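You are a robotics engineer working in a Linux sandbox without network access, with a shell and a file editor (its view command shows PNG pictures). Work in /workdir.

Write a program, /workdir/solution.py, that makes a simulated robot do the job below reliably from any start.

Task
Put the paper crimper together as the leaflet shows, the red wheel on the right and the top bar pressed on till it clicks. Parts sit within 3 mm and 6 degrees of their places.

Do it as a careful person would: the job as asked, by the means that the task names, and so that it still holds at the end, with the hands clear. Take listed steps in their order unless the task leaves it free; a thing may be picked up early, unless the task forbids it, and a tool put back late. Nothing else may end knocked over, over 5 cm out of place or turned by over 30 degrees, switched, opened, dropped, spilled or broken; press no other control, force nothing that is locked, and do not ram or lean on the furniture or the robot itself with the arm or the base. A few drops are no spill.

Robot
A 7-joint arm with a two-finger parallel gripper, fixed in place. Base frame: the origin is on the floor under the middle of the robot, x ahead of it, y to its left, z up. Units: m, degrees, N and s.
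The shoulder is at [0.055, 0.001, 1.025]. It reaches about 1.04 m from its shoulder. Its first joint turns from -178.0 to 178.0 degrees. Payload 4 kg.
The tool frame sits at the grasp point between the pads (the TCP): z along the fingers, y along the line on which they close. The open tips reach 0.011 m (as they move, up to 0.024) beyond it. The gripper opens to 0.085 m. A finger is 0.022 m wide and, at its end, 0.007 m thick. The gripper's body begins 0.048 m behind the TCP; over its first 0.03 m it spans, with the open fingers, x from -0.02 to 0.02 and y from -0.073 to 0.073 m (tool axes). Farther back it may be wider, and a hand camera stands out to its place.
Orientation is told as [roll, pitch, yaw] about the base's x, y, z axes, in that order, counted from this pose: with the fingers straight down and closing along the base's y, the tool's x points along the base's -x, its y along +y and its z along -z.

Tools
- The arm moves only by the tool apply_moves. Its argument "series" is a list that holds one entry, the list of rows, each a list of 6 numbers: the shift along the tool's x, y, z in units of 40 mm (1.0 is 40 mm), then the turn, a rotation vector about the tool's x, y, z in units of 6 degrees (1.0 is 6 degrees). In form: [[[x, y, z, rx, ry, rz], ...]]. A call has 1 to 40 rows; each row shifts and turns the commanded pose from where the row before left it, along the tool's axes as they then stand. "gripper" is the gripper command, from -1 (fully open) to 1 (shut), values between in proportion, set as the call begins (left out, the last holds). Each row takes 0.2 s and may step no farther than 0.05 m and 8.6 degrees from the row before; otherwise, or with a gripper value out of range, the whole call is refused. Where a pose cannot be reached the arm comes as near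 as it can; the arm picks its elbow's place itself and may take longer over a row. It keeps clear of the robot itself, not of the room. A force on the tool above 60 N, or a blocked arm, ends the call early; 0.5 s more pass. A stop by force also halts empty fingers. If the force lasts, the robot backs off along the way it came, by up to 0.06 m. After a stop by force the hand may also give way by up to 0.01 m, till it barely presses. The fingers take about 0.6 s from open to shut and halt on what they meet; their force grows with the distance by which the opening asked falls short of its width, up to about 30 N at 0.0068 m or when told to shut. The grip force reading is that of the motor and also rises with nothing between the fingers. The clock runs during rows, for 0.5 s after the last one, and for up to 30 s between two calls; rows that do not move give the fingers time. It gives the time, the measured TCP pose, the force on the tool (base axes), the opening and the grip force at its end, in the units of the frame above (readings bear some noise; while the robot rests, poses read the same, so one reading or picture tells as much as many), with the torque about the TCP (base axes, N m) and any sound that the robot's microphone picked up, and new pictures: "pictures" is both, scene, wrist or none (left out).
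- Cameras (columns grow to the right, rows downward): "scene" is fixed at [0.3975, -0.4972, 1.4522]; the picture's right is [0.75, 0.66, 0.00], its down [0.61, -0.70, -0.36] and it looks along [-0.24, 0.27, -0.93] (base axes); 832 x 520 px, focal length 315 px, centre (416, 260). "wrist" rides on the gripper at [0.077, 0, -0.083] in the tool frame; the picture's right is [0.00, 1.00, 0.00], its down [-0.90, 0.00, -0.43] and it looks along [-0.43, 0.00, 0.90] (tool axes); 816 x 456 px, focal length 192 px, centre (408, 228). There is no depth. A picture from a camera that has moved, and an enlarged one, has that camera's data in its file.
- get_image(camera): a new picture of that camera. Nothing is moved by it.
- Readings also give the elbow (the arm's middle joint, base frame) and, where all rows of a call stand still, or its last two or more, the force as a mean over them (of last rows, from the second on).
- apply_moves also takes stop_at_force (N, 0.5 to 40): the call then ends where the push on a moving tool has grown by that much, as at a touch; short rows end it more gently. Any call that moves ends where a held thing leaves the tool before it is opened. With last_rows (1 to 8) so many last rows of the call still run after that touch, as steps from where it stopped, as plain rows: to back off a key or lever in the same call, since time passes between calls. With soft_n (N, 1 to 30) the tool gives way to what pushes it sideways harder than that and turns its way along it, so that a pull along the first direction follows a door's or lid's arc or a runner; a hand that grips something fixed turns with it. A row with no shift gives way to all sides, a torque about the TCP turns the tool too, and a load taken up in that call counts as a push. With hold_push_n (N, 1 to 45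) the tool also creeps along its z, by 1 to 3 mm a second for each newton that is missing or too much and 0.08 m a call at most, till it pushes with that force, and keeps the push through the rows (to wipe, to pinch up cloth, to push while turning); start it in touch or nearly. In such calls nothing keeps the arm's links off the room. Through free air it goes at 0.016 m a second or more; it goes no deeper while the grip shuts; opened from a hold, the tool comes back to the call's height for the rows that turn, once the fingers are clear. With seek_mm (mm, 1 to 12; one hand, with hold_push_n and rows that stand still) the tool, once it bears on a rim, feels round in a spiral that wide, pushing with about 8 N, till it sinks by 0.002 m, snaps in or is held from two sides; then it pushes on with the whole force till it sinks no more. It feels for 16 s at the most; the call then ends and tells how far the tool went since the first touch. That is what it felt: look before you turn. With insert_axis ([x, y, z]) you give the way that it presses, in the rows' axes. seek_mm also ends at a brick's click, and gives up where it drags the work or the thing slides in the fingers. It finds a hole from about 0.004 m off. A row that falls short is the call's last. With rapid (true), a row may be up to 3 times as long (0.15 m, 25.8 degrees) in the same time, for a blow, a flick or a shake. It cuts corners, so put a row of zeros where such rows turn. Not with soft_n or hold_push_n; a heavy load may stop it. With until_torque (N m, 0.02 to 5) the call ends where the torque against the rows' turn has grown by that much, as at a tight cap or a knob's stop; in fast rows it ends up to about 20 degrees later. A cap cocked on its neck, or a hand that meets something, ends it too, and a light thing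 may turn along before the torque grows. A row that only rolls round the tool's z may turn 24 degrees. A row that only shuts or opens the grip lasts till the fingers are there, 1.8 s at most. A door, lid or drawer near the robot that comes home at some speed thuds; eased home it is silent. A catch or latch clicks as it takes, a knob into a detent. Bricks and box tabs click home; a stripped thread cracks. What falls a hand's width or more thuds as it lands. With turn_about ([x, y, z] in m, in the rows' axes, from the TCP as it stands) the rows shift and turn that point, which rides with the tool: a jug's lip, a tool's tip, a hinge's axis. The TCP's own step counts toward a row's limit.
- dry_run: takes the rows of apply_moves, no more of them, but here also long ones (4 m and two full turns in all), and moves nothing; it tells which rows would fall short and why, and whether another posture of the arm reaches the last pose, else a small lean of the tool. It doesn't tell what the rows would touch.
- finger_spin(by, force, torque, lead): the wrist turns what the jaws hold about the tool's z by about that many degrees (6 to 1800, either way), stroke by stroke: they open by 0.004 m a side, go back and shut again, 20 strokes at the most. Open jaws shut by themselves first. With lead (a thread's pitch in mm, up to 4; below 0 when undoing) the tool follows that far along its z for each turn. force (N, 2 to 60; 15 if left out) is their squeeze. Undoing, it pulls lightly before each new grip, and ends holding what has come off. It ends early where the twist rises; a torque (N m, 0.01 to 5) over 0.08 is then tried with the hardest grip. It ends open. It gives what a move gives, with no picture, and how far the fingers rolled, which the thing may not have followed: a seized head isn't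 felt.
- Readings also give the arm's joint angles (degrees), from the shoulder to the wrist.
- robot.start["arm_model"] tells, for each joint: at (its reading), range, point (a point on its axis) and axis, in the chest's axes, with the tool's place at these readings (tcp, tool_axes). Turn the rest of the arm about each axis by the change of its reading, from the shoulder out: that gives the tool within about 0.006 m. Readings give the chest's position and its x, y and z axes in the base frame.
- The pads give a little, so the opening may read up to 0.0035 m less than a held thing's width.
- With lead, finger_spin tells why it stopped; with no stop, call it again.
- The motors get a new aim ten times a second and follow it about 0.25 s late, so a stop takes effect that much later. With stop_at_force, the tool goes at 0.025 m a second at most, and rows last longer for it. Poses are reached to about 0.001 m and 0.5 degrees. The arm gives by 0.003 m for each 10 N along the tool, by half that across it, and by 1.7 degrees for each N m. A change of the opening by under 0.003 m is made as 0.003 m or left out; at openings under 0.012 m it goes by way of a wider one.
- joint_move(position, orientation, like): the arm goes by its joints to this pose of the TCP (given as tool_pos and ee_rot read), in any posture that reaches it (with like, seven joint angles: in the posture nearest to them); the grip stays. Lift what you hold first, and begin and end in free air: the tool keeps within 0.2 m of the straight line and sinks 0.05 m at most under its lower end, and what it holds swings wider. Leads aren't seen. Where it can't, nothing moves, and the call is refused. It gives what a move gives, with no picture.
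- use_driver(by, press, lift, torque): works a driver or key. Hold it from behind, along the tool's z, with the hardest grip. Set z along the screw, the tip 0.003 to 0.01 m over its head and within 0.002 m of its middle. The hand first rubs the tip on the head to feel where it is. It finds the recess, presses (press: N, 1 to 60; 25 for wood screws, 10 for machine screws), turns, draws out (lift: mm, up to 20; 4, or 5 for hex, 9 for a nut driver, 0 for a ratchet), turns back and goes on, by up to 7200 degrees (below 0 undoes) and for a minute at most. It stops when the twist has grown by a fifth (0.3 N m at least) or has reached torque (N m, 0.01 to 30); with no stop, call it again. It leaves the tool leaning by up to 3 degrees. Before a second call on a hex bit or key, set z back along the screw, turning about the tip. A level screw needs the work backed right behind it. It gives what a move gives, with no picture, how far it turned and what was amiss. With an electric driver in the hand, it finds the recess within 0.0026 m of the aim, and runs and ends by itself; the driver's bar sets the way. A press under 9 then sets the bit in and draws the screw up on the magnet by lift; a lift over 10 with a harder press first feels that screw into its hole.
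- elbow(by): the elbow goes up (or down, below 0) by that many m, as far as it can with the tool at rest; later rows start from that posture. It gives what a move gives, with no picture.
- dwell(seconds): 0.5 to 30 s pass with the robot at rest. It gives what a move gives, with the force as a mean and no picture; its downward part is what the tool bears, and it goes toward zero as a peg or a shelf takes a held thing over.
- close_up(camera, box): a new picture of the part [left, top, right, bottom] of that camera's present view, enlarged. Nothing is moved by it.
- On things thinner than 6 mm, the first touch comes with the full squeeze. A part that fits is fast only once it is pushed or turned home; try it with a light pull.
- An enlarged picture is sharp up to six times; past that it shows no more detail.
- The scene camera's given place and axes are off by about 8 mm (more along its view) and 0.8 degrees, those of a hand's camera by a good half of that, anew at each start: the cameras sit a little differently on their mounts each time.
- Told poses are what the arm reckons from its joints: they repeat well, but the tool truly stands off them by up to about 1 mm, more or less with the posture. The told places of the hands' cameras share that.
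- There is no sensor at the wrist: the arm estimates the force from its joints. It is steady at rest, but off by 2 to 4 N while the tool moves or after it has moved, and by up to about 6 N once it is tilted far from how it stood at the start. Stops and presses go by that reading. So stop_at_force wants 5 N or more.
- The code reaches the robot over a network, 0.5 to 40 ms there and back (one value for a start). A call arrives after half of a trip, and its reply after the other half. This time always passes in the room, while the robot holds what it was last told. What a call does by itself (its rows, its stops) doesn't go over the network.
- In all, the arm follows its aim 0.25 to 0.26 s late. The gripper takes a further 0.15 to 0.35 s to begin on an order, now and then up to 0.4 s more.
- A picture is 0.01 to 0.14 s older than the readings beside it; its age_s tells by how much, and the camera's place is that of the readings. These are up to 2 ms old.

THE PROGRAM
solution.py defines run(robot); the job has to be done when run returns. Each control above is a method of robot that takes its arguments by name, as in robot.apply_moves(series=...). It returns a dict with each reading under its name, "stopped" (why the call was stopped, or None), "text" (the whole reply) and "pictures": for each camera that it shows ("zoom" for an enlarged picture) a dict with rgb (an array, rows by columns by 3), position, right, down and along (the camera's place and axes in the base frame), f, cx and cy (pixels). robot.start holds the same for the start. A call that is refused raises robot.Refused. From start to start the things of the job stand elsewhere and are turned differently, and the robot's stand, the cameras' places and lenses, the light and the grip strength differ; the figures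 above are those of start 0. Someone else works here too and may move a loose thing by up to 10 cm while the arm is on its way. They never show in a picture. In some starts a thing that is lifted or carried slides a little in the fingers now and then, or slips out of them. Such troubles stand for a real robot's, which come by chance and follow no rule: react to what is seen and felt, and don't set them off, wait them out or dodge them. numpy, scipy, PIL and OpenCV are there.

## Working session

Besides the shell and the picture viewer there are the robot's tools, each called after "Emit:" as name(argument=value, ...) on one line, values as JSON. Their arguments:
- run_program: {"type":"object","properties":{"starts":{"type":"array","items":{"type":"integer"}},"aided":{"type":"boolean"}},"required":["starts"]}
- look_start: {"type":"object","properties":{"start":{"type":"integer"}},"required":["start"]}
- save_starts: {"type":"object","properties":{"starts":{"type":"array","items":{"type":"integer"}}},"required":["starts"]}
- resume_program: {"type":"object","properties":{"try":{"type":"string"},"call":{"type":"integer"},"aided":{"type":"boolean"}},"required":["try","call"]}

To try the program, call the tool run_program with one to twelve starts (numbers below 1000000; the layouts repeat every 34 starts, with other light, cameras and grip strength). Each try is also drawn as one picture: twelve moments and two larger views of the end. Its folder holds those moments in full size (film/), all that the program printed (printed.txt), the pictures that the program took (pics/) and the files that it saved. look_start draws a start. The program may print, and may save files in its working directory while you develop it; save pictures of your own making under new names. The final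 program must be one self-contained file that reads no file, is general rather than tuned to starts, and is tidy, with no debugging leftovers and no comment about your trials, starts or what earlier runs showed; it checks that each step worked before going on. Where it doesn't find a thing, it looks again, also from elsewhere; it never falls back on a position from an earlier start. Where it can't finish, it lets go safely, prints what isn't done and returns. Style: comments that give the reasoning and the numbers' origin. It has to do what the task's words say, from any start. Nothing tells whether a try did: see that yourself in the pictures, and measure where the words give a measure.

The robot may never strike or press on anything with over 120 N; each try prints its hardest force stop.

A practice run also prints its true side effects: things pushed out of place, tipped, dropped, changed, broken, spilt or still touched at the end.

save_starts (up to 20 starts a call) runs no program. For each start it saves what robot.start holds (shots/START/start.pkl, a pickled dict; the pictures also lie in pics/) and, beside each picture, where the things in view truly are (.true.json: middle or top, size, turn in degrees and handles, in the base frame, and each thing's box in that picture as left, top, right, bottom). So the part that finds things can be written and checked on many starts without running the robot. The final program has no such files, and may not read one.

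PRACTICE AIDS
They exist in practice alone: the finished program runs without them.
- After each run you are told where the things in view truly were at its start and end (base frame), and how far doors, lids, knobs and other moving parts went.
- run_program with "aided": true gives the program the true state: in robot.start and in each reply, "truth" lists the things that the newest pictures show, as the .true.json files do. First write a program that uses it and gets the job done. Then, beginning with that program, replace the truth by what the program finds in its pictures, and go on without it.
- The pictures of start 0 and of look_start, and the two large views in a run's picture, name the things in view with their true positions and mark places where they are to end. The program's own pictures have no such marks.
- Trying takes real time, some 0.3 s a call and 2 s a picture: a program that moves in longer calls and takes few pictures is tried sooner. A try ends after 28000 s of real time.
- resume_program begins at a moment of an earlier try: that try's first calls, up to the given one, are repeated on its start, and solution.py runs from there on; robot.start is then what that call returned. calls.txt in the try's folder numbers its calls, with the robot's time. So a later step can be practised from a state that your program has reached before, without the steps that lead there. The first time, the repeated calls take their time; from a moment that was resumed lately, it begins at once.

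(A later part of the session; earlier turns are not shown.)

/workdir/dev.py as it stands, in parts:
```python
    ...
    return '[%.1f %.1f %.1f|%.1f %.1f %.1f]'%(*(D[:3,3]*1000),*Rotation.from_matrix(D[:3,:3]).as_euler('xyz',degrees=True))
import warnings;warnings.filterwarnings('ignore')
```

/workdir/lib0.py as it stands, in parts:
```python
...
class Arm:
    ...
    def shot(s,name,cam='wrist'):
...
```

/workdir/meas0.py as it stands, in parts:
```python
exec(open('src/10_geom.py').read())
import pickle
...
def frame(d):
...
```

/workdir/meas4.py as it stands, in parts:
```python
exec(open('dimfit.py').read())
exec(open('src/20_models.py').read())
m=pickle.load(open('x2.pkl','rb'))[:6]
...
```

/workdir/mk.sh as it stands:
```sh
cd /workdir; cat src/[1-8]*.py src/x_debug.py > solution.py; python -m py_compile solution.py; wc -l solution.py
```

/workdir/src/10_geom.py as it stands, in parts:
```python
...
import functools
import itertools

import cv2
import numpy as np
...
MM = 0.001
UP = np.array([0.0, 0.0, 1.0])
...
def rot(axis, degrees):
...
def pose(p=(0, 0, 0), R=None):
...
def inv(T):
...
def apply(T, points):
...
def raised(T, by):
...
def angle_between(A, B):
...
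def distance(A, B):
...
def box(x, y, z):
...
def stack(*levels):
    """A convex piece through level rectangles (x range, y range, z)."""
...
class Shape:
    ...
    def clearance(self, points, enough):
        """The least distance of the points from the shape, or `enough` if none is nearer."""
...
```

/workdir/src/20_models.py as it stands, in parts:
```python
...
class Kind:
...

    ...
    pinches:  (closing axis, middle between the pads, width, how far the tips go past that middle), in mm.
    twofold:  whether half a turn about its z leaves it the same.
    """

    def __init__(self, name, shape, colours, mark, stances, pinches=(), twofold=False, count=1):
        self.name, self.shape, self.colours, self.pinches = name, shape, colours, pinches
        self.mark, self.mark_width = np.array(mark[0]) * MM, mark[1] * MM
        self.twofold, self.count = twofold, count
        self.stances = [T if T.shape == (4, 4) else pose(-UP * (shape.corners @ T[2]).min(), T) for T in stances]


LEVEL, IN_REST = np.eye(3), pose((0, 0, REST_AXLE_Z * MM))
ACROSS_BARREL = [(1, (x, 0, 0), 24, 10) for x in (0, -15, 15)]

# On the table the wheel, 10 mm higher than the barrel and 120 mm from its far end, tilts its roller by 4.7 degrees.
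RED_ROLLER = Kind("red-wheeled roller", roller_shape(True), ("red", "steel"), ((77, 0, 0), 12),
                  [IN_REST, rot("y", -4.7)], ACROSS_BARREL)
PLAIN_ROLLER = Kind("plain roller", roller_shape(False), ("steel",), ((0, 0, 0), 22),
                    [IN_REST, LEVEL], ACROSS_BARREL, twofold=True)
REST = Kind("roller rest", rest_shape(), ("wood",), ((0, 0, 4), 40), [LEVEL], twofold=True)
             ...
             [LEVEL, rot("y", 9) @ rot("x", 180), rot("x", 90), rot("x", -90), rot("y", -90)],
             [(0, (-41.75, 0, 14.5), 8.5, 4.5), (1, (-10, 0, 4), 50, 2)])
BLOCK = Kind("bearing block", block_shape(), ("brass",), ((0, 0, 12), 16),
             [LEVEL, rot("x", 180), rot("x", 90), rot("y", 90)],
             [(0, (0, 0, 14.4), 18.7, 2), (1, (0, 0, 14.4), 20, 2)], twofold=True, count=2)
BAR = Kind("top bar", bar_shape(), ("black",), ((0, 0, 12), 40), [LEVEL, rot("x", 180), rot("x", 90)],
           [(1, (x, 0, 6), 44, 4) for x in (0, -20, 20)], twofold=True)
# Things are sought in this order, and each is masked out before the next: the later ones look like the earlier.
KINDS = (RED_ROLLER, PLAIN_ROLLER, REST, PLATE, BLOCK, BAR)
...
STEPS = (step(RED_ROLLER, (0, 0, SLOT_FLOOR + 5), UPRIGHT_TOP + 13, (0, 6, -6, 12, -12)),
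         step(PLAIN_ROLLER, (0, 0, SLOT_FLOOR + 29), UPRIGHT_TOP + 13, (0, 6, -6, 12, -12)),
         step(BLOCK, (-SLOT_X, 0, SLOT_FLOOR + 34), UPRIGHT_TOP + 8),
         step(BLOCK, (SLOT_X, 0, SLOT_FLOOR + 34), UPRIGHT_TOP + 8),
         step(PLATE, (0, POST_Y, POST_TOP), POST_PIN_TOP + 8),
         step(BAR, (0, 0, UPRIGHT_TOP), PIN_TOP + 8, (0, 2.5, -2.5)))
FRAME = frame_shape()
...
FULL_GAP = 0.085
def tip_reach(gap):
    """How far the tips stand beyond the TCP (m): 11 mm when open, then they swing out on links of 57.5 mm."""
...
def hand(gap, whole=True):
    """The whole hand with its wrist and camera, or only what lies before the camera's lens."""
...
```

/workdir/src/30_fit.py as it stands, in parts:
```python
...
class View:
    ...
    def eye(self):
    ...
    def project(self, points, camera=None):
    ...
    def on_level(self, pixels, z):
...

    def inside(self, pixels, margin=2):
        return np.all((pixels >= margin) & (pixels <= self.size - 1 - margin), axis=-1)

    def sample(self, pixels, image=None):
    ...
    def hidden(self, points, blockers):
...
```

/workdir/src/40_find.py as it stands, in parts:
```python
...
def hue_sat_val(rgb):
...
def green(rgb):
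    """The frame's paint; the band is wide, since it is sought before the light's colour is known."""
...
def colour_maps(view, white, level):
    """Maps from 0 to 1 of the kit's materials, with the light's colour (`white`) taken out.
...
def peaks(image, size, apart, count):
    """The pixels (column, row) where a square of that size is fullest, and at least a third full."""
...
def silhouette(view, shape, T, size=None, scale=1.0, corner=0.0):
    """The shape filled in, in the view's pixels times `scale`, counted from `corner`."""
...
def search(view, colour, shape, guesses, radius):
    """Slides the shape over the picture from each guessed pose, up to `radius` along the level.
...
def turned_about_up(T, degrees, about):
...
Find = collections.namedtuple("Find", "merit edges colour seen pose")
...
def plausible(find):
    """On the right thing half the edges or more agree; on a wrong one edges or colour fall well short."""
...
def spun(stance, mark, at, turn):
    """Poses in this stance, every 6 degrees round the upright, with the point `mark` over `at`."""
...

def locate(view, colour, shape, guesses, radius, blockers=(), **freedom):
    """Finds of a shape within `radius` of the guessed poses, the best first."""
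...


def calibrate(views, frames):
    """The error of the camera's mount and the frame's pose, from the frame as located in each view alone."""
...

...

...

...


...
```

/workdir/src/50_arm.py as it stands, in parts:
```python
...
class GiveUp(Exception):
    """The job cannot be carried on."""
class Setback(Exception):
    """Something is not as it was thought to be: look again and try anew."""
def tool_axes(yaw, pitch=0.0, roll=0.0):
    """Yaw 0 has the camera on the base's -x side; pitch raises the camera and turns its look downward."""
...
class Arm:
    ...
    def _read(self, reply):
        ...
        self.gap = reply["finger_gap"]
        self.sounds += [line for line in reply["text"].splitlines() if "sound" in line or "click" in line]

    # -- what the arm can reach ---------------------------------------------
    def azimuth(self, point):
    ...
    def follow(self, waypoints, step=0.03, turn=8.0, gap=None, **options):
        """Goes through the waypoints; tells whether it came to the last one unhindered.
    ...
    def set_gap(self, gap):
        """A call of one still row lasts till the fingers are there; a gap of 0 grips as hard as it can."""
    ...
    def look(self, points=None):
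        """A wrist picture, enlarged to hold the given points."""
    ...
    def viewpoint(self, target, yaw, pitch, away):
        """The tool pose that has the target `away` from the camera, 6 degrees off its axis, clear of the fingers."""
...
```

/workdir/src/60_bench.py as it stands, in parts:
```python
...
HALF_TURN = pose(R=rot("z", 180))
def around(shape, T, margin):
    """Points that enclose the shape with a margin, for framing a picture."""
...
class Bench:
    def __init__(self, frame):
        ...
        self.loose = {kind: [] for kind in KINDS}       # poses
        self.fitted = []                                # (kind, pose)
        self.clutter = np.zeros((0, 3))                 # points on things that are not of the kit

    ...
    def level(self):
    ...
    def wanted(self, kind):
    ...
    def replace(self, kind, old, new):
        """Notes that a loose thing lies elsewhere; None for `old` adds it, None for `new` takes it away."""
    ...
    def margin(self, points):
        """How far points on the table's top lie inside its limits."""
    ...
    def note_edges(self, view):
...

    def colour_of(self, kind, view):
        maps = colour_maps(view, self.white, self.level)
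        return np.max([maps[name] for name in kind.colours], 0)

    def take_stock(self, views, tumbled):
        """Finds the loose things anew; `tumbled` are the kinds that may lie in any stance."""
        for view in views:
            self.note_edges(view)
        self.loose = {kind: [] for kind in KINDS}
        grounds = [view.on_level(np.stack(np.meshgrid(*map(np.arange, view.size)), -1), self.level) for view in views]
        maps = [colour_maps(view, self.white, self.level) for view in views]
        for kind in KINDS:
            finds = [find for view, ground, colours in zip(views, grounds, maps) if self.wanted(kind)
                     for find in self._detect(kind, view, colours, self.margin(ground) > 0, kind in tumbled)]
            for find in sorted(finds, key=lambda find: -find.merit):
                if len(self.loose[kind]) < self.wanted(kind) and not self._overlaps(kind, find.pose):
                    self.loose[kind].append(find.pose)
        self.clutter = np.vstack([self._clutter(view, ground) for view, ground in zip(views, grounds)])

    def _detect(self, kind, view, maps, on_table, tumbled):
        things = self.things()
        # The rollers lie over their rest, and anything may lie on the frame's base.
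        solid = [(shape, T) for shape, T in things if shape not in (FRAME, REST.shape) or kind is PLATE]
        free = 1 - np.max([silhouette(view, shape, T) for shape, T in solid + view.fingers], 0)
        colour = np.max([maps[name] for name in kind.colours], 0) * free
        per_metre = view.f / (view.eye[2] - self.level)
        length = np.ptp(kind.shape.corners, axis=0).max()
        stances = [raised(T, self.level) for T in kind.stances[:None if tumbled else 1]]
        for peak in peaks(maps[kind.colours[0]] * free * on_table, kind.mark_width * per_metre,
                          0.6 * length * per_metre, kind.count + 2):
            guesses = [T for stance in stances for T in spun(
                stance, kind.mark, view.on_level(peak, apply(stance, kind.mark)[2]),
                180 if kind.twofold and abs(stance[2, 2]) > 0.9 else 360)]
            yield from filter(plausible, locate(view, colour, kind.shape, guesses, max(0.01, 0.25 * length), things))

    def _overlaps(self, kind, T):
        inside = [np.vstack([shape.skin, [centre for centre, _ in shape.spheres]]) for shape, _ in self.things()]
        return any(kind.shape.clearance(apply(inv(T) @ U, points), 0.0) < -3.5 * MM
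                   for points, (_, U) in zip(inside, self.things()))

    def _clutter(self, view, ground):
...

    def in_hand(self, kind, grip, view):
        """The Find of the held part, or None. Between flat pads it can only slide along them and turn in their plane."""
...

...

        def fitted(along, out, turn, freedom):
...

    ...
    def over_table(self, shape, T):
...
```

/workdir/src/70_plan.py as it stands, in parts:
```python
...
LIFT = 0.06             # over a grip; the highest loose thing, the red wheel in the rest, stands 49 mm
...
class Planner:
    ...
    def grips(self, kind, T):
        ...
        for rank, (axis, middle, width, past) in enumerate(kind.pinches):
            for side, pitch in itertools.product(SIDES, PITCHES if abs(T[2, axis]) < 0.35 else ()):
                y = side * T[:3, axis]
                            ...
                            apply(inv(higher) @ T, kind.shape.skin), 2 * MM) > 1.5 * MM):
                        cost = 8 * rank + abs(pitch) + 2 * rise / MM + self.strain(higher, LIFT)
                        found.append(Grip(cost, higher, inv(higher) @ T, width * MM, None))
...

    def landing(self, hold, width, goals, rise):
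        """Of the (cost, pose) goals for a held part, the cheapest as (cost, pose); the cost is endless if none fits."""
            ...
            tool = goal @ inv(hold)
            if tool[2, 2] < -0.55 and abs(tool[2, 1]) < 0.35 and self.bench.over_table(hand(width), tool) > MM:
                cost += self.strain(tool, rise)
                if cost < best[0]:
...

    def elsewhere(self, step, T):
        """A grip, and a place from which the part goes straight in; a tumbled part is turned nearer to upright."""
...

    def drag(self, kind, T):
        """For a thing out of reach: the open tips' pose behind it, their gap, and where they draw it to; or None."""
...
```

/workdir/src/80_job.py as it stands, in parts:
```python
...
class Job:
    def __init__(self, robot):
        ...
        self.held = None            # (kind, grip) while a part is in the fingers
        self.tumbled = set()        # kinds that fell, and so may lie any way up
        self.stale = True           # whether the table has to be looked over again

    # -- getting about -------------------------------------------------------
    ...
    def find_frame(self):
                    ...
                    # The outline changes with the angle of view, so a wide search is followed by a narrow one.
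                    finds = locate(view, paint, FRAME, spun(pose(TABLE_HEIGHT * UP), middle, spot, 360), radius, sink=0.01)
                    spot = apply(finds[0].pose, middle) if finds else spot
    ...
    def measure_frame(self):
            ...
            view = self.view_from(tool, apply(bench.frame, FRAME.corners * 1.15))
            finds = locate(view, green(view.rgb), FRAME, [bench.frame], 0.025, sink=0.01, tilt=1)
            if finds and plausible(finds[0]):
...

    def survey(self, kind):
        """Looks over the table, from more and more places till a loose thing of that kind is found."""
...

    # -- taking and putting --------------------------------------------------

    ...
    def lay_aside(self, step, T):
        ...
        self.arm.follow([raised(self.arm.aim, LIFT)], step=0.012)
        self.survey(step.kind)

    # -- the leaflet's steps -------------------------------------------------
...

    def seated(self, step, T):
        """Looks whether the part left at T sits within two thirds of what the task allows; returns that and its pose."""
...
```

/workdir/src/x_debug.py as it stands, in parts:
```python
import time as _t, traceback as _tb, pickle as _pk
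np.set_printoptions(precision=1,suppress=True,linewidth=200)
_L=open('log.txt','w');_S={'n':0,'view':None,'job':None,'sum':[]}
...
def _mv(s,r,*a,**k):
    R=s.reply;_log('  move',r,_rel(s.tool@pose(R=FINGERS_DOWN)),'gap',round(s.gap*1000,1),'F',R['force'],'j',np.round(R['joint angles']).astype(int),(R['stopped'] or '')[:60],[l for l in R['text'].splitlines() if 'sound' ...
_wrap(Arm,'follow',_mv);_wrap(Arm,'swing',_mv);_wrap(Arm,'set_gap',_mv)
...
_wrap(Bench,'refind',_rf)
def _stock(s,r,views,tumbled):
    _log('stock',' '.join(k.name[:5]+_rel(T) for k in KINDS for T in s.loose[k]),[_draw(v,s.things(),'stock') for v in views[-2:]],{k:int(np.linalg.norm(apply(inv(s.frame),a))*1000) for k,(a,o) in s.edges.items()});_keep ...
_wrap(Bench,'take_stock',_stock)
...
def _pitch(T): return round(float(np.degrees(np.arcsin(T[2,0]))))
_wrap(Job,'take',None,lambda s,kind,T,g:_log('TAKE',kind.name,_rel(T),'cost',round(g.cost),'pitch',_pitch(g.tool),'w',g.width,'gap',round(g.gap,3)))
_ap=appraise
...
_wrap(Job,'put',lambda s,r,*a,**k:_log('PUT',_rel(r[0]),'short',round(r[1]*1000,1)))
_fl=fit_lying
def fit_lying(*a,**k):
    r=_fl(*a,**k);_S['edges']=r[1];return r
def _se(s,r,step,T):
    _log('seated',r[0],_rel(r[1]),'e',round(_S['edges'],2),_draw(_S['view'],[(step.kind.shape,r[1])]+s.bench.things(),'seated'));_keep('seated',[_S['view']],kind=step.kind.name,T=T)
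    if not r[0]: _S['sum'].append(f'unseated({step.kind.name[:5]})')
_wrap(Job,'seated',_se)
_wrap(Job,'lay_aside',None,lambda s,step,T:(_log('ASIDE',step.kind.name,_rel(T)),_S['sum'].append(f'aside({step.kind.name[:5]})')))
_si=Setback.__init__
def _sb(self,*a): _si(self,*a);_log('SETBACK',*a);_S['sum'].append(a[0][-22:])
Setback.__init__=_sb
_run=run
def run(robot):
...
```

View /workdir/v/a.jpg

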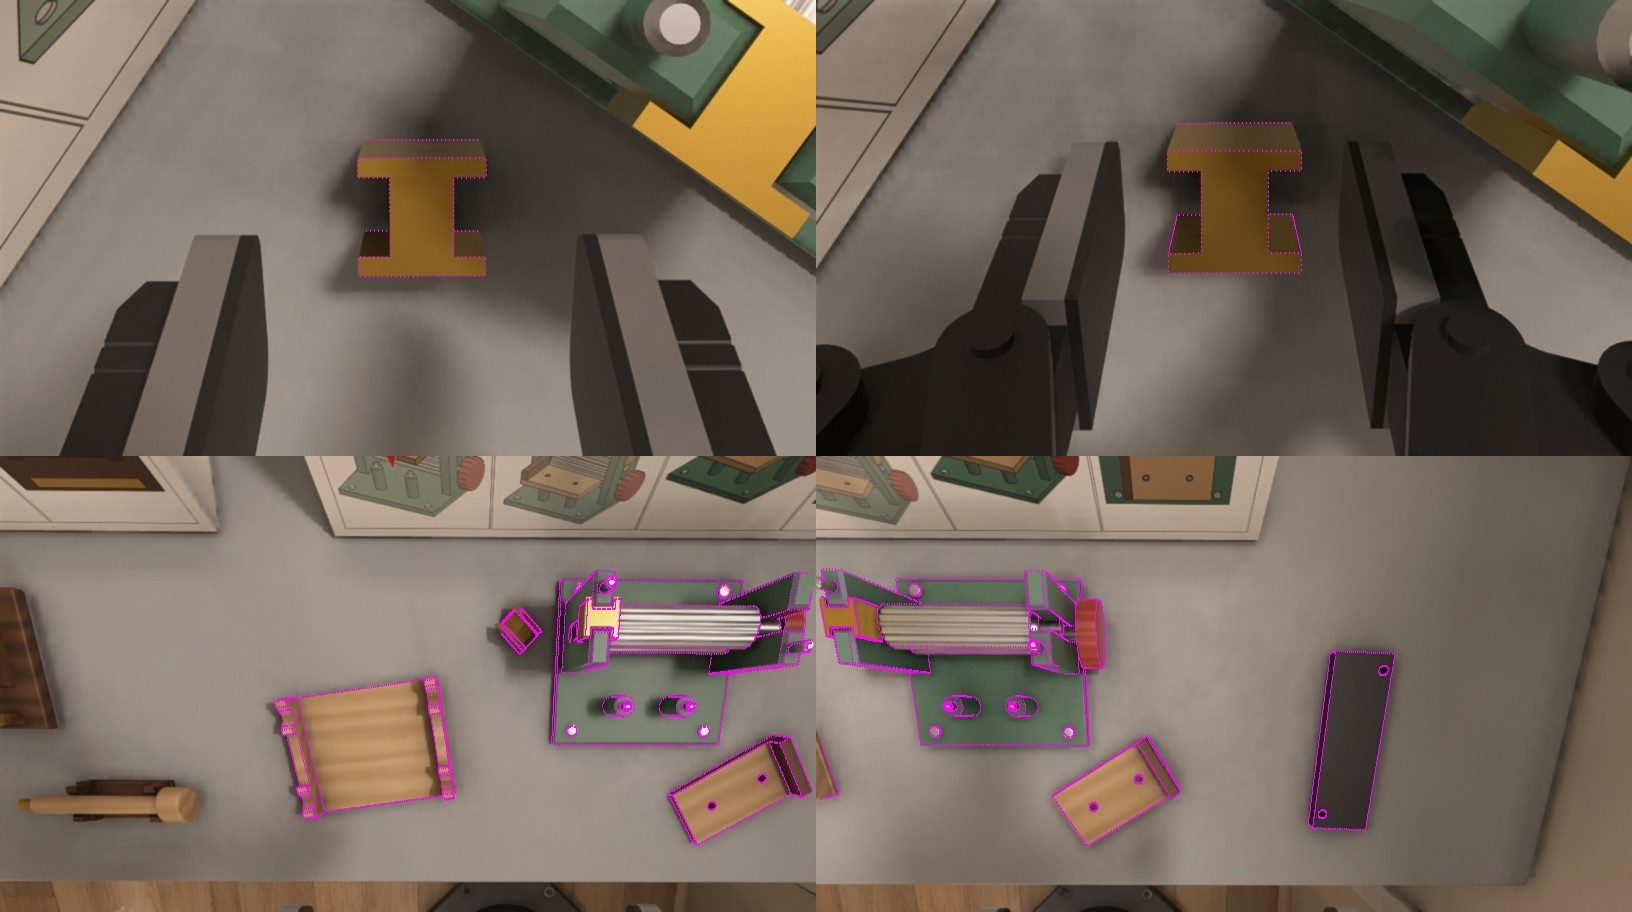

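```bash
cd /workdir; python - <<'E'
s=open('src/40_find.py').read()
a=s.index('def locate(view'); b=s.index('def calibrate(')
s=s[:a]+'''def settle(shots, shape, T, blockers=(), **freedom):
    """The Find that a guessed pose leads to; `shots` are views, each with its map of the shape's colour."""
    size = np.linalg.norm(np.ptp(shape.corners, axis=0)) / MM
    T, edges = fit_lying([view for view, _ in shots], shape, T, [max(2, size / 25), max(1.5, size / 50), 1, 0.6],
                         blockers, **freedom)
    finds = [appraise(view, colour, shape, T, edges, blockers) for view, colour in shots]
    return Find(*np.average([find[:4] for find in finds], 0, [find.seen + 0.01 for find in finds]), T)


def locate(shots, shape, guesses, radius, blockers=(), tries=4, **freedom):
    """Finds of a shape within `radius` of the guessed poses, the best first; it is sought in the first shot."""
    ranked = search(*shots[0], shape, guesses, radius)
    tried = []
    for score, T in ranked:
        if len(tried) == tries or score < 0.7 * ranked[0][0]:
            break
        if all(angle_between(T, other) > 15 or abs(T[2, 3] - other[2, 3]) > 5 * MM for other in tried):
            tried.append(T)
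    return sorted((settle(shots, shape, T, blockers, **freedom) for T in tried), key=lambda find: -find.merit)


def meeting_point(shots, near, width):
    """Where the views' patches of a colour meet in space, within 8 cm of a point on the table."""
    line = np.arange(-0.08, 0.081, 0.004)
    grid = near + np.stack(np.meshgrid(line, line, np.arange(0.002, 0.13, 0.004)), -1)
    votes = np.sort([view.sample(view.project(grid), colour) * view.inside(view.project(grid)) for view, colour in shots], 0)
    # The thing may be hidden in one of the views, so the lowest vote counts for little.
    votes = ndimage.uniform_filter(votes[-2] + 0.5 * votes[0], max(3, int(width / 0.008)), mode="constant")
    patches, _ = ndimage.label(votes >= 0.7 * votes.max())
    return grid[patches == patches.flat[votes.argmax()]].mean(0)


'''+s[b:]
open('src/40_find.py','w').write(s)

s=open('src/60_bench.py').read()
s=s.replace('''        self.fitted = []   ''','''        self.spots = {kind: [] for kind in KINDS}       # places on the table that have a kind's colour
        self.fitted = []   ''')
a=s.index('    def colour_of(self'); b=s.index('    def in_hand(self')
s=s[:a]+'''    def colour_of(self, kind, view):
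        maps = colour_maps(view, self.white, self.level)
        return np.max([maps[name] for name in kind.colours], 0)

    def unexplained(self, kind, view):
        """A mask of the view without the fingers and the known things that could be taken for this kind."""
        alike = [other.shape for other in KINDS if set(other.colours) & set(kind.colours)]
        # The rest's wood has the brass's hue where it glares, and its shadows are as dark as the bar.
        alike += [other.shape for other in KINDS[:KINDS.index(kind)] if kind in (BLOCK, BAR)]
        return 1 - np.max([silhouette(view, shape, T) for shape, T in self.things() if shape in alike]
                          + [silhouette(view, *view.fingers[0])], 0)

    def take_stock(self, views):
        """Finds the loose things anew, as far as they lie the usual way up."""
        for view in views:
            self.note_edges(view)
        self.loose, self.spots = ({kind: [] for kind in KINDS} for _ in range(2))
        on_table = [self.margin(view.ground(self.level)) > 0 for view in views]
        maps = [colour_maps(view, self.white, self.level) for view in views]
        for kind in filter(self.wanted, KINDS):
            finds = [find for shot in zip(views, maps, on_table) for find in self._detect(kind, *shot)]
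            for find in sorted(finds, key=lambda find: -find.merit):
                if len(self.loose[kind]) < self.wanted(kind) and not self._overlaps(kind, find.pose):
                    self.loose[kind].append(find.pose)
        self.note_clutter(views)

    def _detect(self, kind, view, maps, on_table):
        free = self.unexplained(kind, view)
        colour = np.max([maps[name] for name in kind.colours], 0) * free
        per_metre = view.f / (view.eye[2] - self.level)
        length = np.ptp(kind.shape.corners, axis=0).max()
        stance = raised(kind.stances[0], self.level)
        for peak in peaks(maps[kind.colours[0]] * free * on_table, kind.mark_width * per_metre,
                          0.6 * length * per_metre, kind.count + 2):
            spot = view.on_level(peak, apply(stance, kind.mark)[2])
            self.spots[kind].append(spot)
            guesses = spun(stance, kind.mark, spot, 180 if kind.twofold else 360)
            yield from filter(plausible, locate([(view, colour)], kind.shape, guesses, max(0.01, 0.25 * length), self.things()))

    def _overlaps(self, kind, T):
        """Whether a known thing takes up that place; it may be the same one, seen in another view."""
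        inside = [np.vstack([shape.skin, [centre for centre, _ in shape.spheres]]) for shape, _ in self.things()]
        return (any(distance(T, U) < 0.015 for U in self.loose[kind])
                or any(kind.shape.clearance(apply(inv(T) @ U, points), 0.0) < -3.5 * MM
                       for points, (_, U) in zip(inside, self.things())))

    def note_clutter(self, views):
        """Coloured patches that no known thing explains are taken to stand 50 mm high."""
        points = []
        for view in views:
            ground, width = view.ground(self.level), int(0.02 * view.f / (view.eye[2] - self.level))
            known = np.max([silhouette(view, shape, T) for shape, T in self.things() + view.fingers], 0)
            odd = (hue_sat_val(view.rgb / self.white)[1] > 0.3) & ~ndimage.maximum_filter(known, width).astype(bool)
            points.append(ground[ndimage.minimum_filter(odd & (self.margin(ground) > 0.01), width // 3)])
        points = np.vstack(points)
        _, first = np.unique(np.floor(points[:, :2] / 0.008), axis=0, return_index=True)
        self.clutter = np.vstack([points[first] + height * UP for height in (0.005, 0.02, 0.035, 0.05)])

    def identify(self, kind, views, near, seat):
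        """The Find of a fallen thing, from close views all round; it may lie any way up, on anything, or in its seat."""
        things, shots, marks = self.things(), [], []
        for view in views:
            free = self.unexplained(kind, view)
            # Where a look-alike stands behind it, the colour speaks neither for the thing nor against it.
            shots.append((view, np.where(free, self.colour_of(kind, view), np.float32(0.4))))
            marks.append((view, colour_maps(view, self.white, self.level)[kind.colours[0]] * free))
        spot = meeting_point(marks, near * (1, 1, 0) + self.level * UP, kind.mark_width)
        radius = max(0.01, 0.25 * np.ptp(kind.shape.corners, axis=0).max())
        shots.sort(key=lambda shot: shot[0].hidden(spot + box(*[(-0.01, 0.01)] * 3), things).sum())
        loosely = dict(slide=0.01, sink=0.01, tilt=15)
        finds = [settle(shots, kind.shape, seat, things, **loosely)]
        for stance in kind.stances:
            finds += locate(shots, kind.shape, spun(raised(stance, self.level), kind.mark, spot, 360), radius, things)
        best = max(finds, key=lambda find: find.merit)
        if best.edges < 0.75 or best.colour < 0.6:
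            guesses = [T for R in kind.tilts() for T in spun(pose(spot - R @ kind.mark, R), kind.mark, spot, 360)]
            for order in (shots, shots[1:] + shots[:1]):
                finds += locate(order, kind.shape, guesses, radius, things, tries=12, **loosely)
            # A pose that is free to tilt always fits a little better.
            best = max(finds, key=lambda find: find.merit + 0.04 * (find is best))
        return best if plausible(best) and not self._overlaps(kind, best.pose) else None

    def refind(self, kind, T, view):
        """The Find of a loose thing near where it is thought to lie, or None."""
        middle = apply(T, kind.shape.corners.mean(0))
        guesses = [turned_about_up(T, a, middle) for a in range(-12, 13, 6)]
        finds = locate([(view, self.colour_of(kind, view))], kind.shape, guesses, 0.012, self.things(but=T))
        return next(filter(plausible, finds), None)

'''+s[b:]
open('src/60_bench.py','w').write(s)

s=open('src/30_fit.py').read()
s=s.replace('''    def inside(self, pixels''','''    def ground(self, z):
        """For every pixel, the point that it shows on that level."""
        return self.on_level(np.stack(np.meshgrid(*map(np.arange, self.size)), -1), z)

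    def inside(self, pixels''')
open('src/30_fit.py','w').write(s)

s=open('src/20_models.py').read()
s=s.replace('''if T.shape == (4, 4) else pose(-UP * (shape.corners @ T[2]).min(), T) for T in stances]
''','''if T.shape == (4, 4) else pose(-UP * (shape.corners @ T[2]).min(), T) for T in stances]

    def tilts(self):
        """Every way that it can lean, about 25 degrees apart; a roller can only raise an end."""
        if self.pinches is ACROSS_BARREL:
            return [rot("y", a) for a in range(-60, 61, 10)]
        return [rot("x", tilt) @ rot("z", a) for tilt in np.arange(0, 181, 22.5) for a in np.linspace(
            0, 180 if self.twofold else 360, max(1, round((8 if self.twofold else 16) * np.sin(np.radians(tilt)))), endpoint=False)]
''')
s=s.replace('''[(0, (0, 0, 14.4), 18.7, 2), (1, (0, 0, 14.4), 20, 2)], twofold=True, count=2)''','''[(0, (0, 0, 14.4), 18.7, 2), (1, (0, 0, 14.4), 20, 2), (2, (0, 0, 12.4), 24.9, 5)], twofold=True, count=2)''')
s=s.replace('''[LEVEL, rot("x", 180), rot("x", 90)],
           [(1, (x, 0, 6), 44, 4) for x in (0, -20, 20)], twofold=True)''','''[LEVEL, rot("x", 180), rot("x", 90), rot("y", 90)],
           [(1, (x, 0, 6), 44, 4) for x in (0, -20, 20, -45, 45)] + [(2, (0, 0, 6), 12, 0)], twofold=True)''')
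s=s.replace("[(0, (-41.75, 0, 14.5), 8.5, 4.5), (1, (-10, 0, 4), 50, 2)])","[(0, (-41.75, 0, 14.5), 8.5, 4.5), (1, (-10, 0, 4), 50, 2), (1, (20, 0, 4), 50, 2), (2, (0, 0, 4), 8, 0)])")
open('src/20_models.py','w').write(s)

s=open('src/70_plan.py').read()
a=s.index('    def elsewhere(self'); b=s.index('    def drag(self')
s=s[:a]+'''    def stances(self, kind, grip):
        """The stances in which a thing in this grip can be set on the table, the most upright first."""
        turns = [np.eye(4), HALF_TURN] if kind.twofold else [np.eye(4)]
        stances = [S @ turn for S in kind.stances if S is not IN_REST for turn in turns[:1 if abs(S[2, 2]) > 0.9 else 2]]
        return sorted((S for S in stances if self.handy(raised(S, self.bench.level) @ inv(grip.hold), grip.width)),
                      key=lambda S: -S[2, 2])

    def leads_on(self, step, T):
        """Whether a part laid at T could go straight in from there, or else be turned a good way toward upright."""
        if T[2, 2] > 0.9:
            return self.straight_in(step, T) is not None
        return any(self.opened(grip).cost < np.inf for grip in self.grips(step.kind, T)
                   if any(S[2, 2] > T[2, 2] + 0.5 for S in self.stances(step.kind, grip)))

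    def elsewhere(self, step, T):
        """A grip and a place on the table that bring the part nearer to going in, as upright as it can be set."""
        options = [(grip, S) for grip in self.open_grips(step.kind, T) for S in self.stances(step.kind, grip)]
        places = {}
        for grip, S in sorted(options, key=lambda option: option[0].cost - 200 * round(option[1][2, 2]))[:12]:
            if S.tobytes() not in places:
                places[S.tobytes()] = self.free_places(step.kind, S, T[:3, 3])
            fitting = (place for _, place in places[S.tobytes()][:400]
                       if self.landing(grip.hold, grip.width, [(0, place)], LIFT)[0] < 40)
            for place in itertools.islice(fitting, 12):
                if self.leads_on(step, place):
                    return grip, place
        return None

'''+s[b:]
s=s.replace('''    def landing(self''','''    def handy(self, tool, width):
        """Whether the hand points downward, with its fingers about level and clear of the table."""
        return tool[2, 2] < -0.55 and abs(tool[2, 1]) < 0.35 and self.bench.over_table(hand(width), tool) > MM

    def landing(self''')
s=s.replace("            if tool[2, 2] < -0.55 and abs(tool[2, 1]) < 0.35 and self.bench.over_table(hand(width), tool) > MM:\n","            if self.handy(tool, width):\n")
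s=s.replace("if abs(T[2, axis]) < 0.35 else ()","if abs(T[2, axis]) < 0.6 else ()")
s=s.replace("cost = 8 * rank + abs(pitch) + 2 * rise / MM","cost = 8 * rank + abs(pitch) + 60 * abs(y[2]) + 2 * rise / MM")
open('src/70_plan.py','w').write(s)

s=open('src/50_arm.py').read()
s=s.replace('''        self.sounds += [line for line in reply["text"].splitlines() if "sound" in line or "click" in line]
''','''        self.sounds += re.findall(r"\\w+", str(reply.get("heard") or ""))
''')
open('src/50_arm.py','w').write(s)
s=open('src/10_geom.py').read()
s=s.replace("import itertools\n","import itertools\nimport re\n")
open('src/10_geom.py','w').write(s)

s=open('src/80_job.py').read()
s=s.replace("locate(view, paint, FRAME,","locate([(view, paint)], FRAME,").replace("locate(view, green(view.rgb), FRAME,","locate([(view, green(view.rgb))], FRAME,")
s=s.replace("        self.tumbled = set()        # kinds that fell, and so may lie any way up\n","        self.fallen = {}            # for kinds that may now lie any way up: where the hand last had one\n")
a=s.index('    def survey(self'); b=s.index('    # -- taking and putting')
s=s[:a]+'''    def survey(self, step):
        """Looks over the table, from more and more places till a loose part for that step is found."""
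        bench, kind, views, searched = self.bench, step.kind, [], []
        # (across the table, turn of the camera from the back); from either side, the uprights hide little.
        for lookouts in ([(-0.13, 0), (0.13, 0)], [(0, 60), (0, -60)], [(-0.27, 0), (0.27, 0)]):
            for x, turn in lookouts:
                tool = bench.frame @ pose((x, -0.11, 0.26), tool_axes(turn - 90, 10))
                ground = box((1.3 * x - 0.22, 1.3 * x + 0.22), (-0.21, 0.1), (0, 0.02))
                views.append(self.view_from(tool, apply(bench.frame, ground)))
            bench.take_stock(views)
            if kind in self.fallen or (len(views) > 2 and not bench.loose[kind]):
                self.search_closely(step, searched)
                bench.note_clutter(views)
            if bench.loose[kind]:
                self.stale = False
                return
        raise GiveUp(f"the {kind.name} is not to be found")

    def search_closely(self, step, searched):
        """From afar it can't be told how a fallen part lies: goes round each place where it may be."""
        arm, bench, kind = self.arm, self.bench, step.kind
        last = self.fallen.setdefault(kind, bench.frame[:3, 3])
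        spots = [apply(T, kind.mark) for T in bench.loose[kind]] + [last]
        spots += sorted(bench.spots[kind], key=lambda spot: np.linalg.norm(spot - last))[:4]
        bench.loose[kind] = []
        for spot in spots:
            if len(bench.loose[kind]) == bench.wanted(kind) or any(np.hypot(*(spot - at)[:2]) < 0.03 for at in searched):
                continue
            target = spot * (1, 1, 0) + (bench.level + 0.03) * UP
            half = 0.04 + 0.5 * np.ptp(kind.shape.corners, axis=0).max()
            views = [self.view_from(arm.viewpoint(target, arm.azimuth(target) + 180 + twist, 0, 0.2),
                                    target + box((-half, half), (-half, half), (-0.03, 0.05))) for twist in (-100, 0, 100)]
            find = bench.identify(kind, views, target, bench.frame @ step.seat)
            searched.append(spot if find is None else apply(find.pose, kind.mark))
            if find is not None:
                bench.replace(kind, None, find.pose)

'''+s[b:]
s=s.replace("        self.survey(step.kind)\n","        self.stale = True\n")
a=s.index('    def seated(self')
s=s[:a]+'''    def in_place(self, step, T, allowed):
        """Whether a part at T is in its seat, by that share of the 3 mm and 6 degrees that the task allows."""
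        seat = self.bench.frame @ step.seat
        if step.kind.twofold and T[:3, 0] @ seat[:3, 0] < 0:
            seat = seat @ HALF_TURN
        # How a roller is turned about its own axis does not matter.
        askew = np.degrees(np.linalg.norm(T[:3, 0] - seat[:3, 0])) if step.kind.rolls else angle_between(T, seat)
        return distance(T, seat) < allowed * 3 * MM and askew < allowed * 6

    def seated(self, step, T):
        """Looks whether the part just left at T is still there and sits well."""
        bench, kind = self.bench, step.kind
        view = self.arm.look(around(kind.shape, T, 0.015))
        find = settle([(view, bench.colour_of(kind, view))], kind.shape, T, bench.things(), slide=MM, spin=1, sink=MM, tilt=1)
        return plausible(find) and self.in_place(step, find.pose, 0.7)

    def clicked(self):
        """The bar snaps as it goes home, and pops if it is pulled off again."""
        latch = [sound for sound in self.arm.sounds if sound.startswith(("snap", "click", "pop"))]
        return bool(latch) and not latch[-1].startswith("pop")

    def press(self, T):
        """Presses the bar lying at T with the shut fingertips till it clicks; push fits take 30 N at most."""
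        arm, planner = self.arm, Planner(self.arm, self.bench)
        planner.obstacles = np.vstack([planner.obstacles, apply(T, BAR.shape.skin)])
        for along, force in ((0, 32), (0, 40), (-0.035, 40), (0.035, 40)):
            if self.clicked():
                break
            tool = pose(apply(T, (along, 0, 0.012)) - tip_reach(0) * arm.aim[:3, 2], arm.aim[:3, :3])
            arm.follow([raised(tool, 0.016)], step=0.012, gap=0)
            arm.set_gap(0)
            # Short rows, since the stop comes a quarter of a second late; arm and stand give by up to 0.7 mm for each N.
            arm.follow([raised(tool, -0.03)], step=0.0015, stop_at_force=force)
            arm.follow([raised(tool, 0.02)], step=0.008)
        arm.follow([planner.eased(raised(arm.aim, 0.025))], step=0.012, gap=FULL_GAP)

    def bring(self, step):
        """One move toward the step: clearing the way, turning the part, or putting it in; then returns its pose."""
        arm, bench, kind = self.arm, self.bench, step.kind
        if self.in_the_way(step):
            return self.lay_aside(*self.in_the_way(step))
        plans = [(Planner(arm, bench, T).straight_in(step, T), T) for T in bench.loose[kind]]
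        grip, T = min(plans, key=lambda plan: plan[0].cost if plan[0] else np.inf)
        if grip is None:
            return self.lay_aside(step, T)
        if not self.take(kind, T, grip):
            return None
        for _ in range(3):
            seat, short = self.put(Planner(arm, bench).seats(step), step.hover, with_frame=True)
            # Caught on top, a part stops 8 mm under its hover; 3 mm farther down it is past the chamfers.
            if short < min(step.hover - 0.011, 0.008):
                self.let_go(max(step.hover, 0.04))
                return seat
            arm.follow([raised(arm.aim, step.hover - short)], step=0.01)
        raise Setback("the part does not go in")

    def try_step(self, step):
        """Tells whether the step is done after one more move."""
        arm, bench, kind = self.arm, self.bench, step.kind
        if self.stale or not bench.loose[kind]:
            self.survey(step)
        T = next((T for T in bench.loose[kind] if self.in_place(step, T, 0.85)), None)
        if T is None:
            T = self.bring(step)
            if T is None:
                return False
            if not self.seated(step, T):
                self.fallen[kind] = T[:3, 3]
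                raise Setback("the part does not sit")
        elif kind is BAR:
            self.travel(raised(Planner(arm, bench, T).straight_in(step, T).tool, 0.04))
        if kind is BAR:
            self.press(T)
            if not self.clicked():
                raise GiveUp("the top bar lies on its pins but has not clicked")
        bench.replace(kind, T, None)
        bench.fitted.append((kind, T))
        return True

    def recover(self):
        """Puts back what is still in the fingers, lifts the hand clear, and forgets where the loose things lay."""
        arm = self.arm
        if self.held:
            arm.set_gap(0)
            kind = self.held[0]
            if self.holding():
                self.put_back()
            self.held, self.fallen[kind] = None, arm.tool[:3, 3]
        rise = max(0, self.bench.level + 0.14 - arm.aim[2, 3])
        arm.follow([Planner(arm, self.bench).eased(raised(arm.aim, rise))], step=0.012)
        self.stale = True

    def put_back(self):
        """Lowers the held part where it was taken, till it touches."""
        arm, grip = self.arm, self.held[1]
        try:
            self.travel(raised(grip.tool, LIFT))
        except Setback:
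            if not self.holding():
                return
        arm.follow([raised(arm.aim, grip.tool[2, 3] - arm.aim[2, 3] - 0.004)], step=0.004, stop_at_force=7)
        self.let_go(LIFT)

    def do(self, step):
        for _ in range(14):
            try:
                if self.try_step(step):
                    return
            except Setback:
                self.recover()
        raise GiveUp(f"the {step.kind.name} would not go in")

    def work(self):
        self.measure_frame()
        for step in STEPS:
            self.do(step)


def run(robot):
    job = Job(robot)
    try:
        job.work()
    except GiveUp as why:
        print(f"Not finished: {why}.")
'''
open('src/80_job.py','w').write(s)

s=open('src/20_models.py').read()
s=s.replace("if self.pinches is ACROSS_BARREL:","if self.rolls:")
s=s.replace("twofold=False, count=1):","twofold=False, rolls=False, count=1):").replace("self.twofold, self.count = twofold, count","self.twofold, self.rolls, self.count = twofold, rolls, count")
s=s.replace('''rot("y", -4.7)], ACROSS_BARREL)''','''rot("y", -4.7)], ACROSS_BARREL, rolls=True)''').replace("ACROSS_BARREL, twofold=True)","ACROSS_BARREL, twofold=True, rolls=True)")
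s=s.replace('''    twofold:  whether half a turn about its z leaves it the same.
''','''    twofold:  whether half a turn about its z leaves it the same.
    rolls:    whether any turn about its x does.
''')
open('src/20_models.py','w').write(s)

s=open('src/x_debug.py').read()
s=s.replace("def _stock(s,r,views,tumbled):","def _stock(s,r,views):").replace(",tumbled=[k.name for k in tumbled]","")
a=s.index('_fl=fit_lying');b=s.index("_wrap(Job,'lay_aside'")
s=s[:a]+'''def _se(s,r,step,T):
    f=_S['finds'][-1];_log('seated',r,_F(f),_draw(_S['view'],[(step.kind.shape,f.pose)]+s.bench.things(),'seated'));_keep('seated',[_S['view']],kind=step.kind.name,T=T)
    if not r: _S['sum'].append(f'unseated({step.kind.name[:5]})')
_wrap(Job,'seated',_se)
def _id(s,r,kind,views,near,seat):
    _log('IDENT',kind.name,_rel(pose(near)),_F(r),[_draw(v,[(kind.shape,r.pose)] if r else [],'ident') for v in views]);_keep('ident',views,kind=kind.name,near=near,seat=seat)
    _S['sum'].append(f'id({kind.name[:5]} {r and round(r.pose[2,2],1)})')
_wrap(Bench,'identify',_id)
'''+s[b:]
s=s.replace("[l for l in R['text'].splitlines() if 'sound' in l or 'click' in l or 'reach' in l] or ''","R.get('heard',''),[l[:80] for l in R['text'].splitlines() if 'reach' in l] or ''")
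s=s.replace("np.set_printoptions(precision=1","import warnings;warnings.filterwarnings('ignore')\nnp.set_printoptions(precision=1")
s=s.replace("_log('TAKE',kind.name,_rel(T),'cost'","_log('TAKE',kind.name,_rel(T),'cost'")
open('src/x_debug.py','w').write(s)
E
sh mk.sh
cat > lg.sh <<'E'
# usage: lg.sh run [pattern]
cut -c1-${W:-190} runs/$1/log.txt | grep -v "  move True\|  move None\|force on the tool changed" | grep -E "${2:-.}"
E
```

```text
1830 solution.py
```

Emit:
run_program(starts=[0,1,3,4,5,6], aided=true)

```text
start 0: the program ran to its end; ended at 274 s after 139 calls; force stops 0; side effects: none; picture: runs/015_start0/film.png
truly, at the start (base frame, m): red-wheeled roller middle [0.525, -0.308, 0.767], turned 23.0 degrees; plain fluted roller middle [0.583, -0.338, 0.767], turned 5.0 degrees; bearing block middle [0.547, -0.467, 0.752], turned 80.0 degrees; bearing block middle [0.257, -0.597, 0.752], turned -118.0 degrees; feed plate middle [0.325, -0.504, 0.75], turned 77.0 degrees; top bar middle [0.222, -0.664, 0.746], turned -47.0 degrees; door middle [-0.404, -0.334, 0.999], turned to 0.0 degrees (shut 0.0, open 100.0)
truly, at the end (base frame, m): red-wheeled roller middle [0.461, -0.531, 0.774], turned -45.0 degrees; feed plate middle [0.435, -0.491, 0.788], turned -135.0 degrees; top bar middle [0.468, -0.524, 0.834], turned -135.0 degrees; crimper leaflet middle [0.586, -0.617, 0.88], turned -135.0 degrees; roller rest middle [0.558, -0.319, 0.754], turned -127.0 degrees; spindle middle [0.674, -0.142, 0.764], turned -135.0 degrees
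truly, parts that move: door turns from 0 (shut) to 100 (open) degrees: 0 at the start, 0 to 0 on the way, 0 at the end
aside(beari); the part is gone; slid(top b) ['snap']

start 1: the program ran to its end; ended at 241 s after 80 calls; force stops 0; side effects: none; picture: runs/015_start1/film.png
truly, at the start (base frame, m): red-wheeled roller middle [0.375, 0.452, 0.767], turned 74.0 degrees; plain fluted roller middle [0.434, 0.478, 0.767], turned 56.0 degrees; bearing block middle [0.489, 0.303, 0.752], turned -149.0 degrees; bearing block middle [0.737, 0.138, 0.752], turned 34.0 degrees; feed plate middle [0.527, 0.222, 0.75], turned -30.0 degrees; top bar middle [0.723, 0.234, 0.746], turned -42.0 degrees; spindle middle [0.213, 0.532, 0.764], turned -45.0 degrees; spindle rest middle [0.217, 0.528, 0.752], turned -45.0 degrees; red end knob middle [0.101, 0.638, 0.749], turned 45.0 degrees; roller rest middle [0.403, 0.47, 0.754], turned -75.0 degrees; dispenser stand middle [0.214, 0.681, 0.772], turned -45.0 degrees; yellow washi roll middle [0.058, 0.709, 0.753], turned 45.0 degrees
truly, at the end (base frame, m): red-wheeled roller middle [0.375, 0.452, 0.767], turned 74.0 degrees; plain fluted roller middle [0.434, 0.478, 0.767], turned 56.0 degrees; bearing block middle [0.489, 0.303, 0.752], turned -149.0 degrees; bearing block middle [0.737, 0.138, 0.752], turned 34.0 degrees; feed plate middle [0.527, 0.222, 0.75], turned -30.0 degrees; top bar middle [0.723, 0.234, 0.746], turned -42.0 degrees; crimper leaflet middle [0.702, 0.433, 0.88], turned -45.0 degrees
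Not finished: the red-wheeled roller would not go in.
aside(top b); ay to take the top bar; aside(top b); ay to take the top bar; aside(top b); ay to take the top bar; aside(top b); ay to take the top bar; aside(top b); ay to take the top bar; aside(top b); ay to take the top bar; aside(top b); ay to take the top bar; aside(top b); ay to take the top bar; aside(top b); ay to take the top bar; aside(top b); ay to take the top bar; aside(top b); ay to take the top bar; aside(top b); ay to take the top bar; aside(top b); ay to take the top bar; aside(top b); ay to take the top bar []

start 3: the program ran to its end; ended at 514 s after 212 calls; force stops 0; side effects: none; picture: runs/015_start3/film.png
truly, at the start (base frame, m): red-wheeled roller middle [0.316, 0.335, 0.767], turned 136.0 degrees; plain fluted roller middle [0.322, 0.4, 0.767], turned 118.0 degrees; bearing block middle [0.453, 0.474, 0.752], turned -31.0 degrees; bearing block middle [0.646, 0.396, 0.752], turned -103.0 degrees; feed plate middle [0.63, 0.307, 0.75], turned -26.0 degrees; top bar middle [0.816, 0.395, 0.746], turned -164.0 degrees; roller rest middle [0.314, 0.369, 0.754], turned -14.0 degrees; spindle middle [0.124, 0.327, 0.764], turned 0.0 degrees; spindle rest middle [0.13, 0.327, 0.752], turned 0.0 degrees; crimper leaflet middle [0.523, 0.6, 0.88], turned 0.0 degrees
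truly, at the end (base frame, m): red-wheeled roller middle [0.551, 0.452, 0.774], turned 90.0 degrees; plain fluted roller middle [0.54, 0.452, 0.798], turned 90.0 degrees; bearing block middle [0.453, 0.474, 0.752], turned -31.0 degrees; bearing block middle [0.484, 0.452, 0.815], turned 0.0 degrees; feed plate middle [0.63, 0.307, 0.75], turned -26.0 degrees; top bar middle [0.816, 0.395, 0.746], turned -164.0 degrees; crimper leaflet middle [0.523, 0.6, 0.88], turned 0.0 degrees; roller rest middle [0.314, 0.369, 0.754], turned -14.0 degrees; spindle middle [0.124, 0.327, 0.764], turned 0.0 degrees; spindle rest middle [0.13, 0.327, 0.752], turned 0.0 degrees; dispenser leaflet middle [0.02, 0.603, 0.88], turned 0.0 degrees; dispenser stand middle [0.02, 0.433, 0.772], turned 0.0 degrees
Not finished: the bearing block would not go in.
aside(beari); me down round the part; aside(beari); me down round the part; aside(beari); me down round the part; aside(beari); me down round the part; aside(beari); me down round the part; aside(beari); me down round the part; aside(beari); me down round the part; aside(beari); me down round the part; aside(beari); me down round the part; aside(beari); me down round the part; aside(beari); me down round the part; aside(beari); me down round the part; aside(beari); me down round the part; aside(beari); me down round the part []

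start 4: the program ran to its end; ended at 210 s after 115 calls; force stops 0; side effects: none; picture: runs/015_start4/film.png
truly, at the start (base frame, m): red-wheeled roller middle [0.337, 0.434, 0.767], turned 83.0 degrees; plain fluted roller middle [0.391, 0.468, 0.767], turned 65.0 degrees; bearing block middle [0.432, 0.36, 0.752], turned 51.0 degrees; bearing block middle [0.409, 0.313, 0.752], turned 136.0 degrees; feed plate middle [0.572, 0.196, 0.75], turned -38.0 degrees; top bar middle [0.67, 0.237, 0.746], turned -55.0 degrees; spindle middle [0.142, 0.603, 0.764], turned -45.0 degrees; spindle rest middle [0.146, 0.599, 0.752], turned -45.0 degrees
truly, at the end (base frame, m): red-wheeled roller middle [0.532, 0.39, 0.774], turned 45.0 degrees; bearing block middle [0.485, 0.437, 0.815], turned 135.0 degrees; feed plate middle [0.491, 0.364, 0.788], turned -45.0 degrees; top bar middle [0.525, 0.397, 0.834], turned -45.0 degrees; crimper leaflet middle [0.701, 0.426, 0.88], turned -48.0 degrees; roller rest middle [0.363, 0.456, 0.754], turned -67.0 degrees; spindle middle [0.142, 0.603, 0.764], turned -45.0 degrees
 ['snap']

start 5: the program ran to its end; ended at 481 s after 213 calls; force stops 0; side effects: none; picture: runs/015_start5/film.png
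truly, at the start (base frame, m): red-wheeled roller middle [0.44, 0.463, 0.767], turned 97.0 degrees; plain fluted roller middle [0.484, 0.51, 0.767], turned 79.0 degrees; bearing block middle [0.581, 0.458, 0.752], turned -10.0 degrees; bearing block middle [0.706, 0.231, 0.752], turned -78.0 degrees; feed plate middle [0.629, 0.262, 0.75], turned -43.0 degrees; top bar middle [0.769, 0.154, 0.746], turned -55.0 degrees; door middle [0.475, -0.475, 0.999], turned to 0.0 degrees (shut 0.0, open 100.0)
truly, at the end (base frame, m): red-wheeled roller middle [0.674, 0.39, 0.774], turned 45.0 degrees; plain fluted roller middle [0.666, 0.397, 0.798], turned 45.0 degrees; bearing block middle [0.581, 0.458, 0.752], turned -10.0 degrees; bearing block middle [0.626, 0.437, 0.815], turned -45.0 degrees; feed plate middle [0.629, 0.262, 0.75], turned -43.0 degrees; top bar middle [0.769, 0.154, 0.746], turned -55.0 degrees; roller rest middle [0.459, 0.49, 0.754], turned -50.0 degrees; crimper leaflet middle [0.765, 0.493, 0.88], turned -47.0 degrees; spindle middle [0.284, 0.603, 0.764], turned -45.0 degrees; spindle rest middle [0.288, 0.599, 0.752], turned -45.0 degrees; dispenser stand middle [0.285, 0.752, 0.772], turned -45.0 degrees
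truly, parts that move: door turns from 0 (shut) to 100 (open) degrees: 0 at the start, 0 to 0 on the way, 0 at the end
Not finished: the bearing block would not go in.
aside(beari); me down round the part; aside(beari); me down round the part; aside(beari); me down round the part; aside(beari); me down round the part; aside(beari); me down round the part; aside(beari); me down round the part; aside(beari); me down round the part; aside(beari); me down round the part; aside(beari); me down round the part; aside(beari); me down round the part; aside(beari); me down round the part; aside(beari); me down round the part; aside(beari); me down round the part; aside(beari); me down round the part []

start 6: the program ran to its end; ended at 348 s after 143 calls; force stops 0; side effects: none; picture: runs/015_start6/film.png
truly, at the start (base frame, m): red-wheeled roller middle [0.314, 0.429, 0.767], turned 102.0 degrees; plain fluted roller middle [0.355, 0.48, 0.767], turned 84.0 degrees; bearing block middle [0.47, 0.298, 0.752], turned 78.0 degrees; bearing block middle [0.45, 0.508, 0.752], turned -111.0 degrees; feed plate middle [0.548, 0.211, 0.75], turned -171.0 degrees; top bar middle [0.6, 0.339, 0.746], turned -35.0 degrees; roller rest middle [0.331, 0.458, 0.754], turned -48.0 degrees; crimper leaflet middle [0.633, 0.512, 0.88], turned -45.0 degrees
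truly, at the end (base frame, m): red-wheeled roller middle [0.497, 0.426, 0.774], turned -135.0 degrees; plain fluted roller middle [0.489, 0.432, 0.798], turned 45.0 degrees; bearing block middle [0.45, 0.472, 0.815], turned 135.0 degrees; bearing block middle [0.45, 0.508, 0.752], turned -111.0 degrees; feed plate middle [0.548, 0.211, 0.75], turned -171.0 degrees; top bar middle [0.668, 0.255, 0.746], turned -75.0 degrees; crimper leaflet middle [0.633, 0.512, 0.88], turned -45.0 degrees; roller rest middle [0.331, 0.458, 0.754], turned -47.0 degrees
Not finished: the bearing block would not go in.
aside(top b); aside(beari); take the bearing block; aside(beari); take the bearing block; aside(beari); take the bearing block; aside(beari); take the bearing block; aside(beari); take the bearing block; aside(beari); take the bearing block; aside(beari); take the bearing block; aside(beari); take the bearing block; aside(beari); take the bearing block; aside(beari); take the bearing block; aside(beari); take the bearing block; aside(beari); take the bearing block; aside(beari); take the bearing block; aside(beari); take the bearing block []
```

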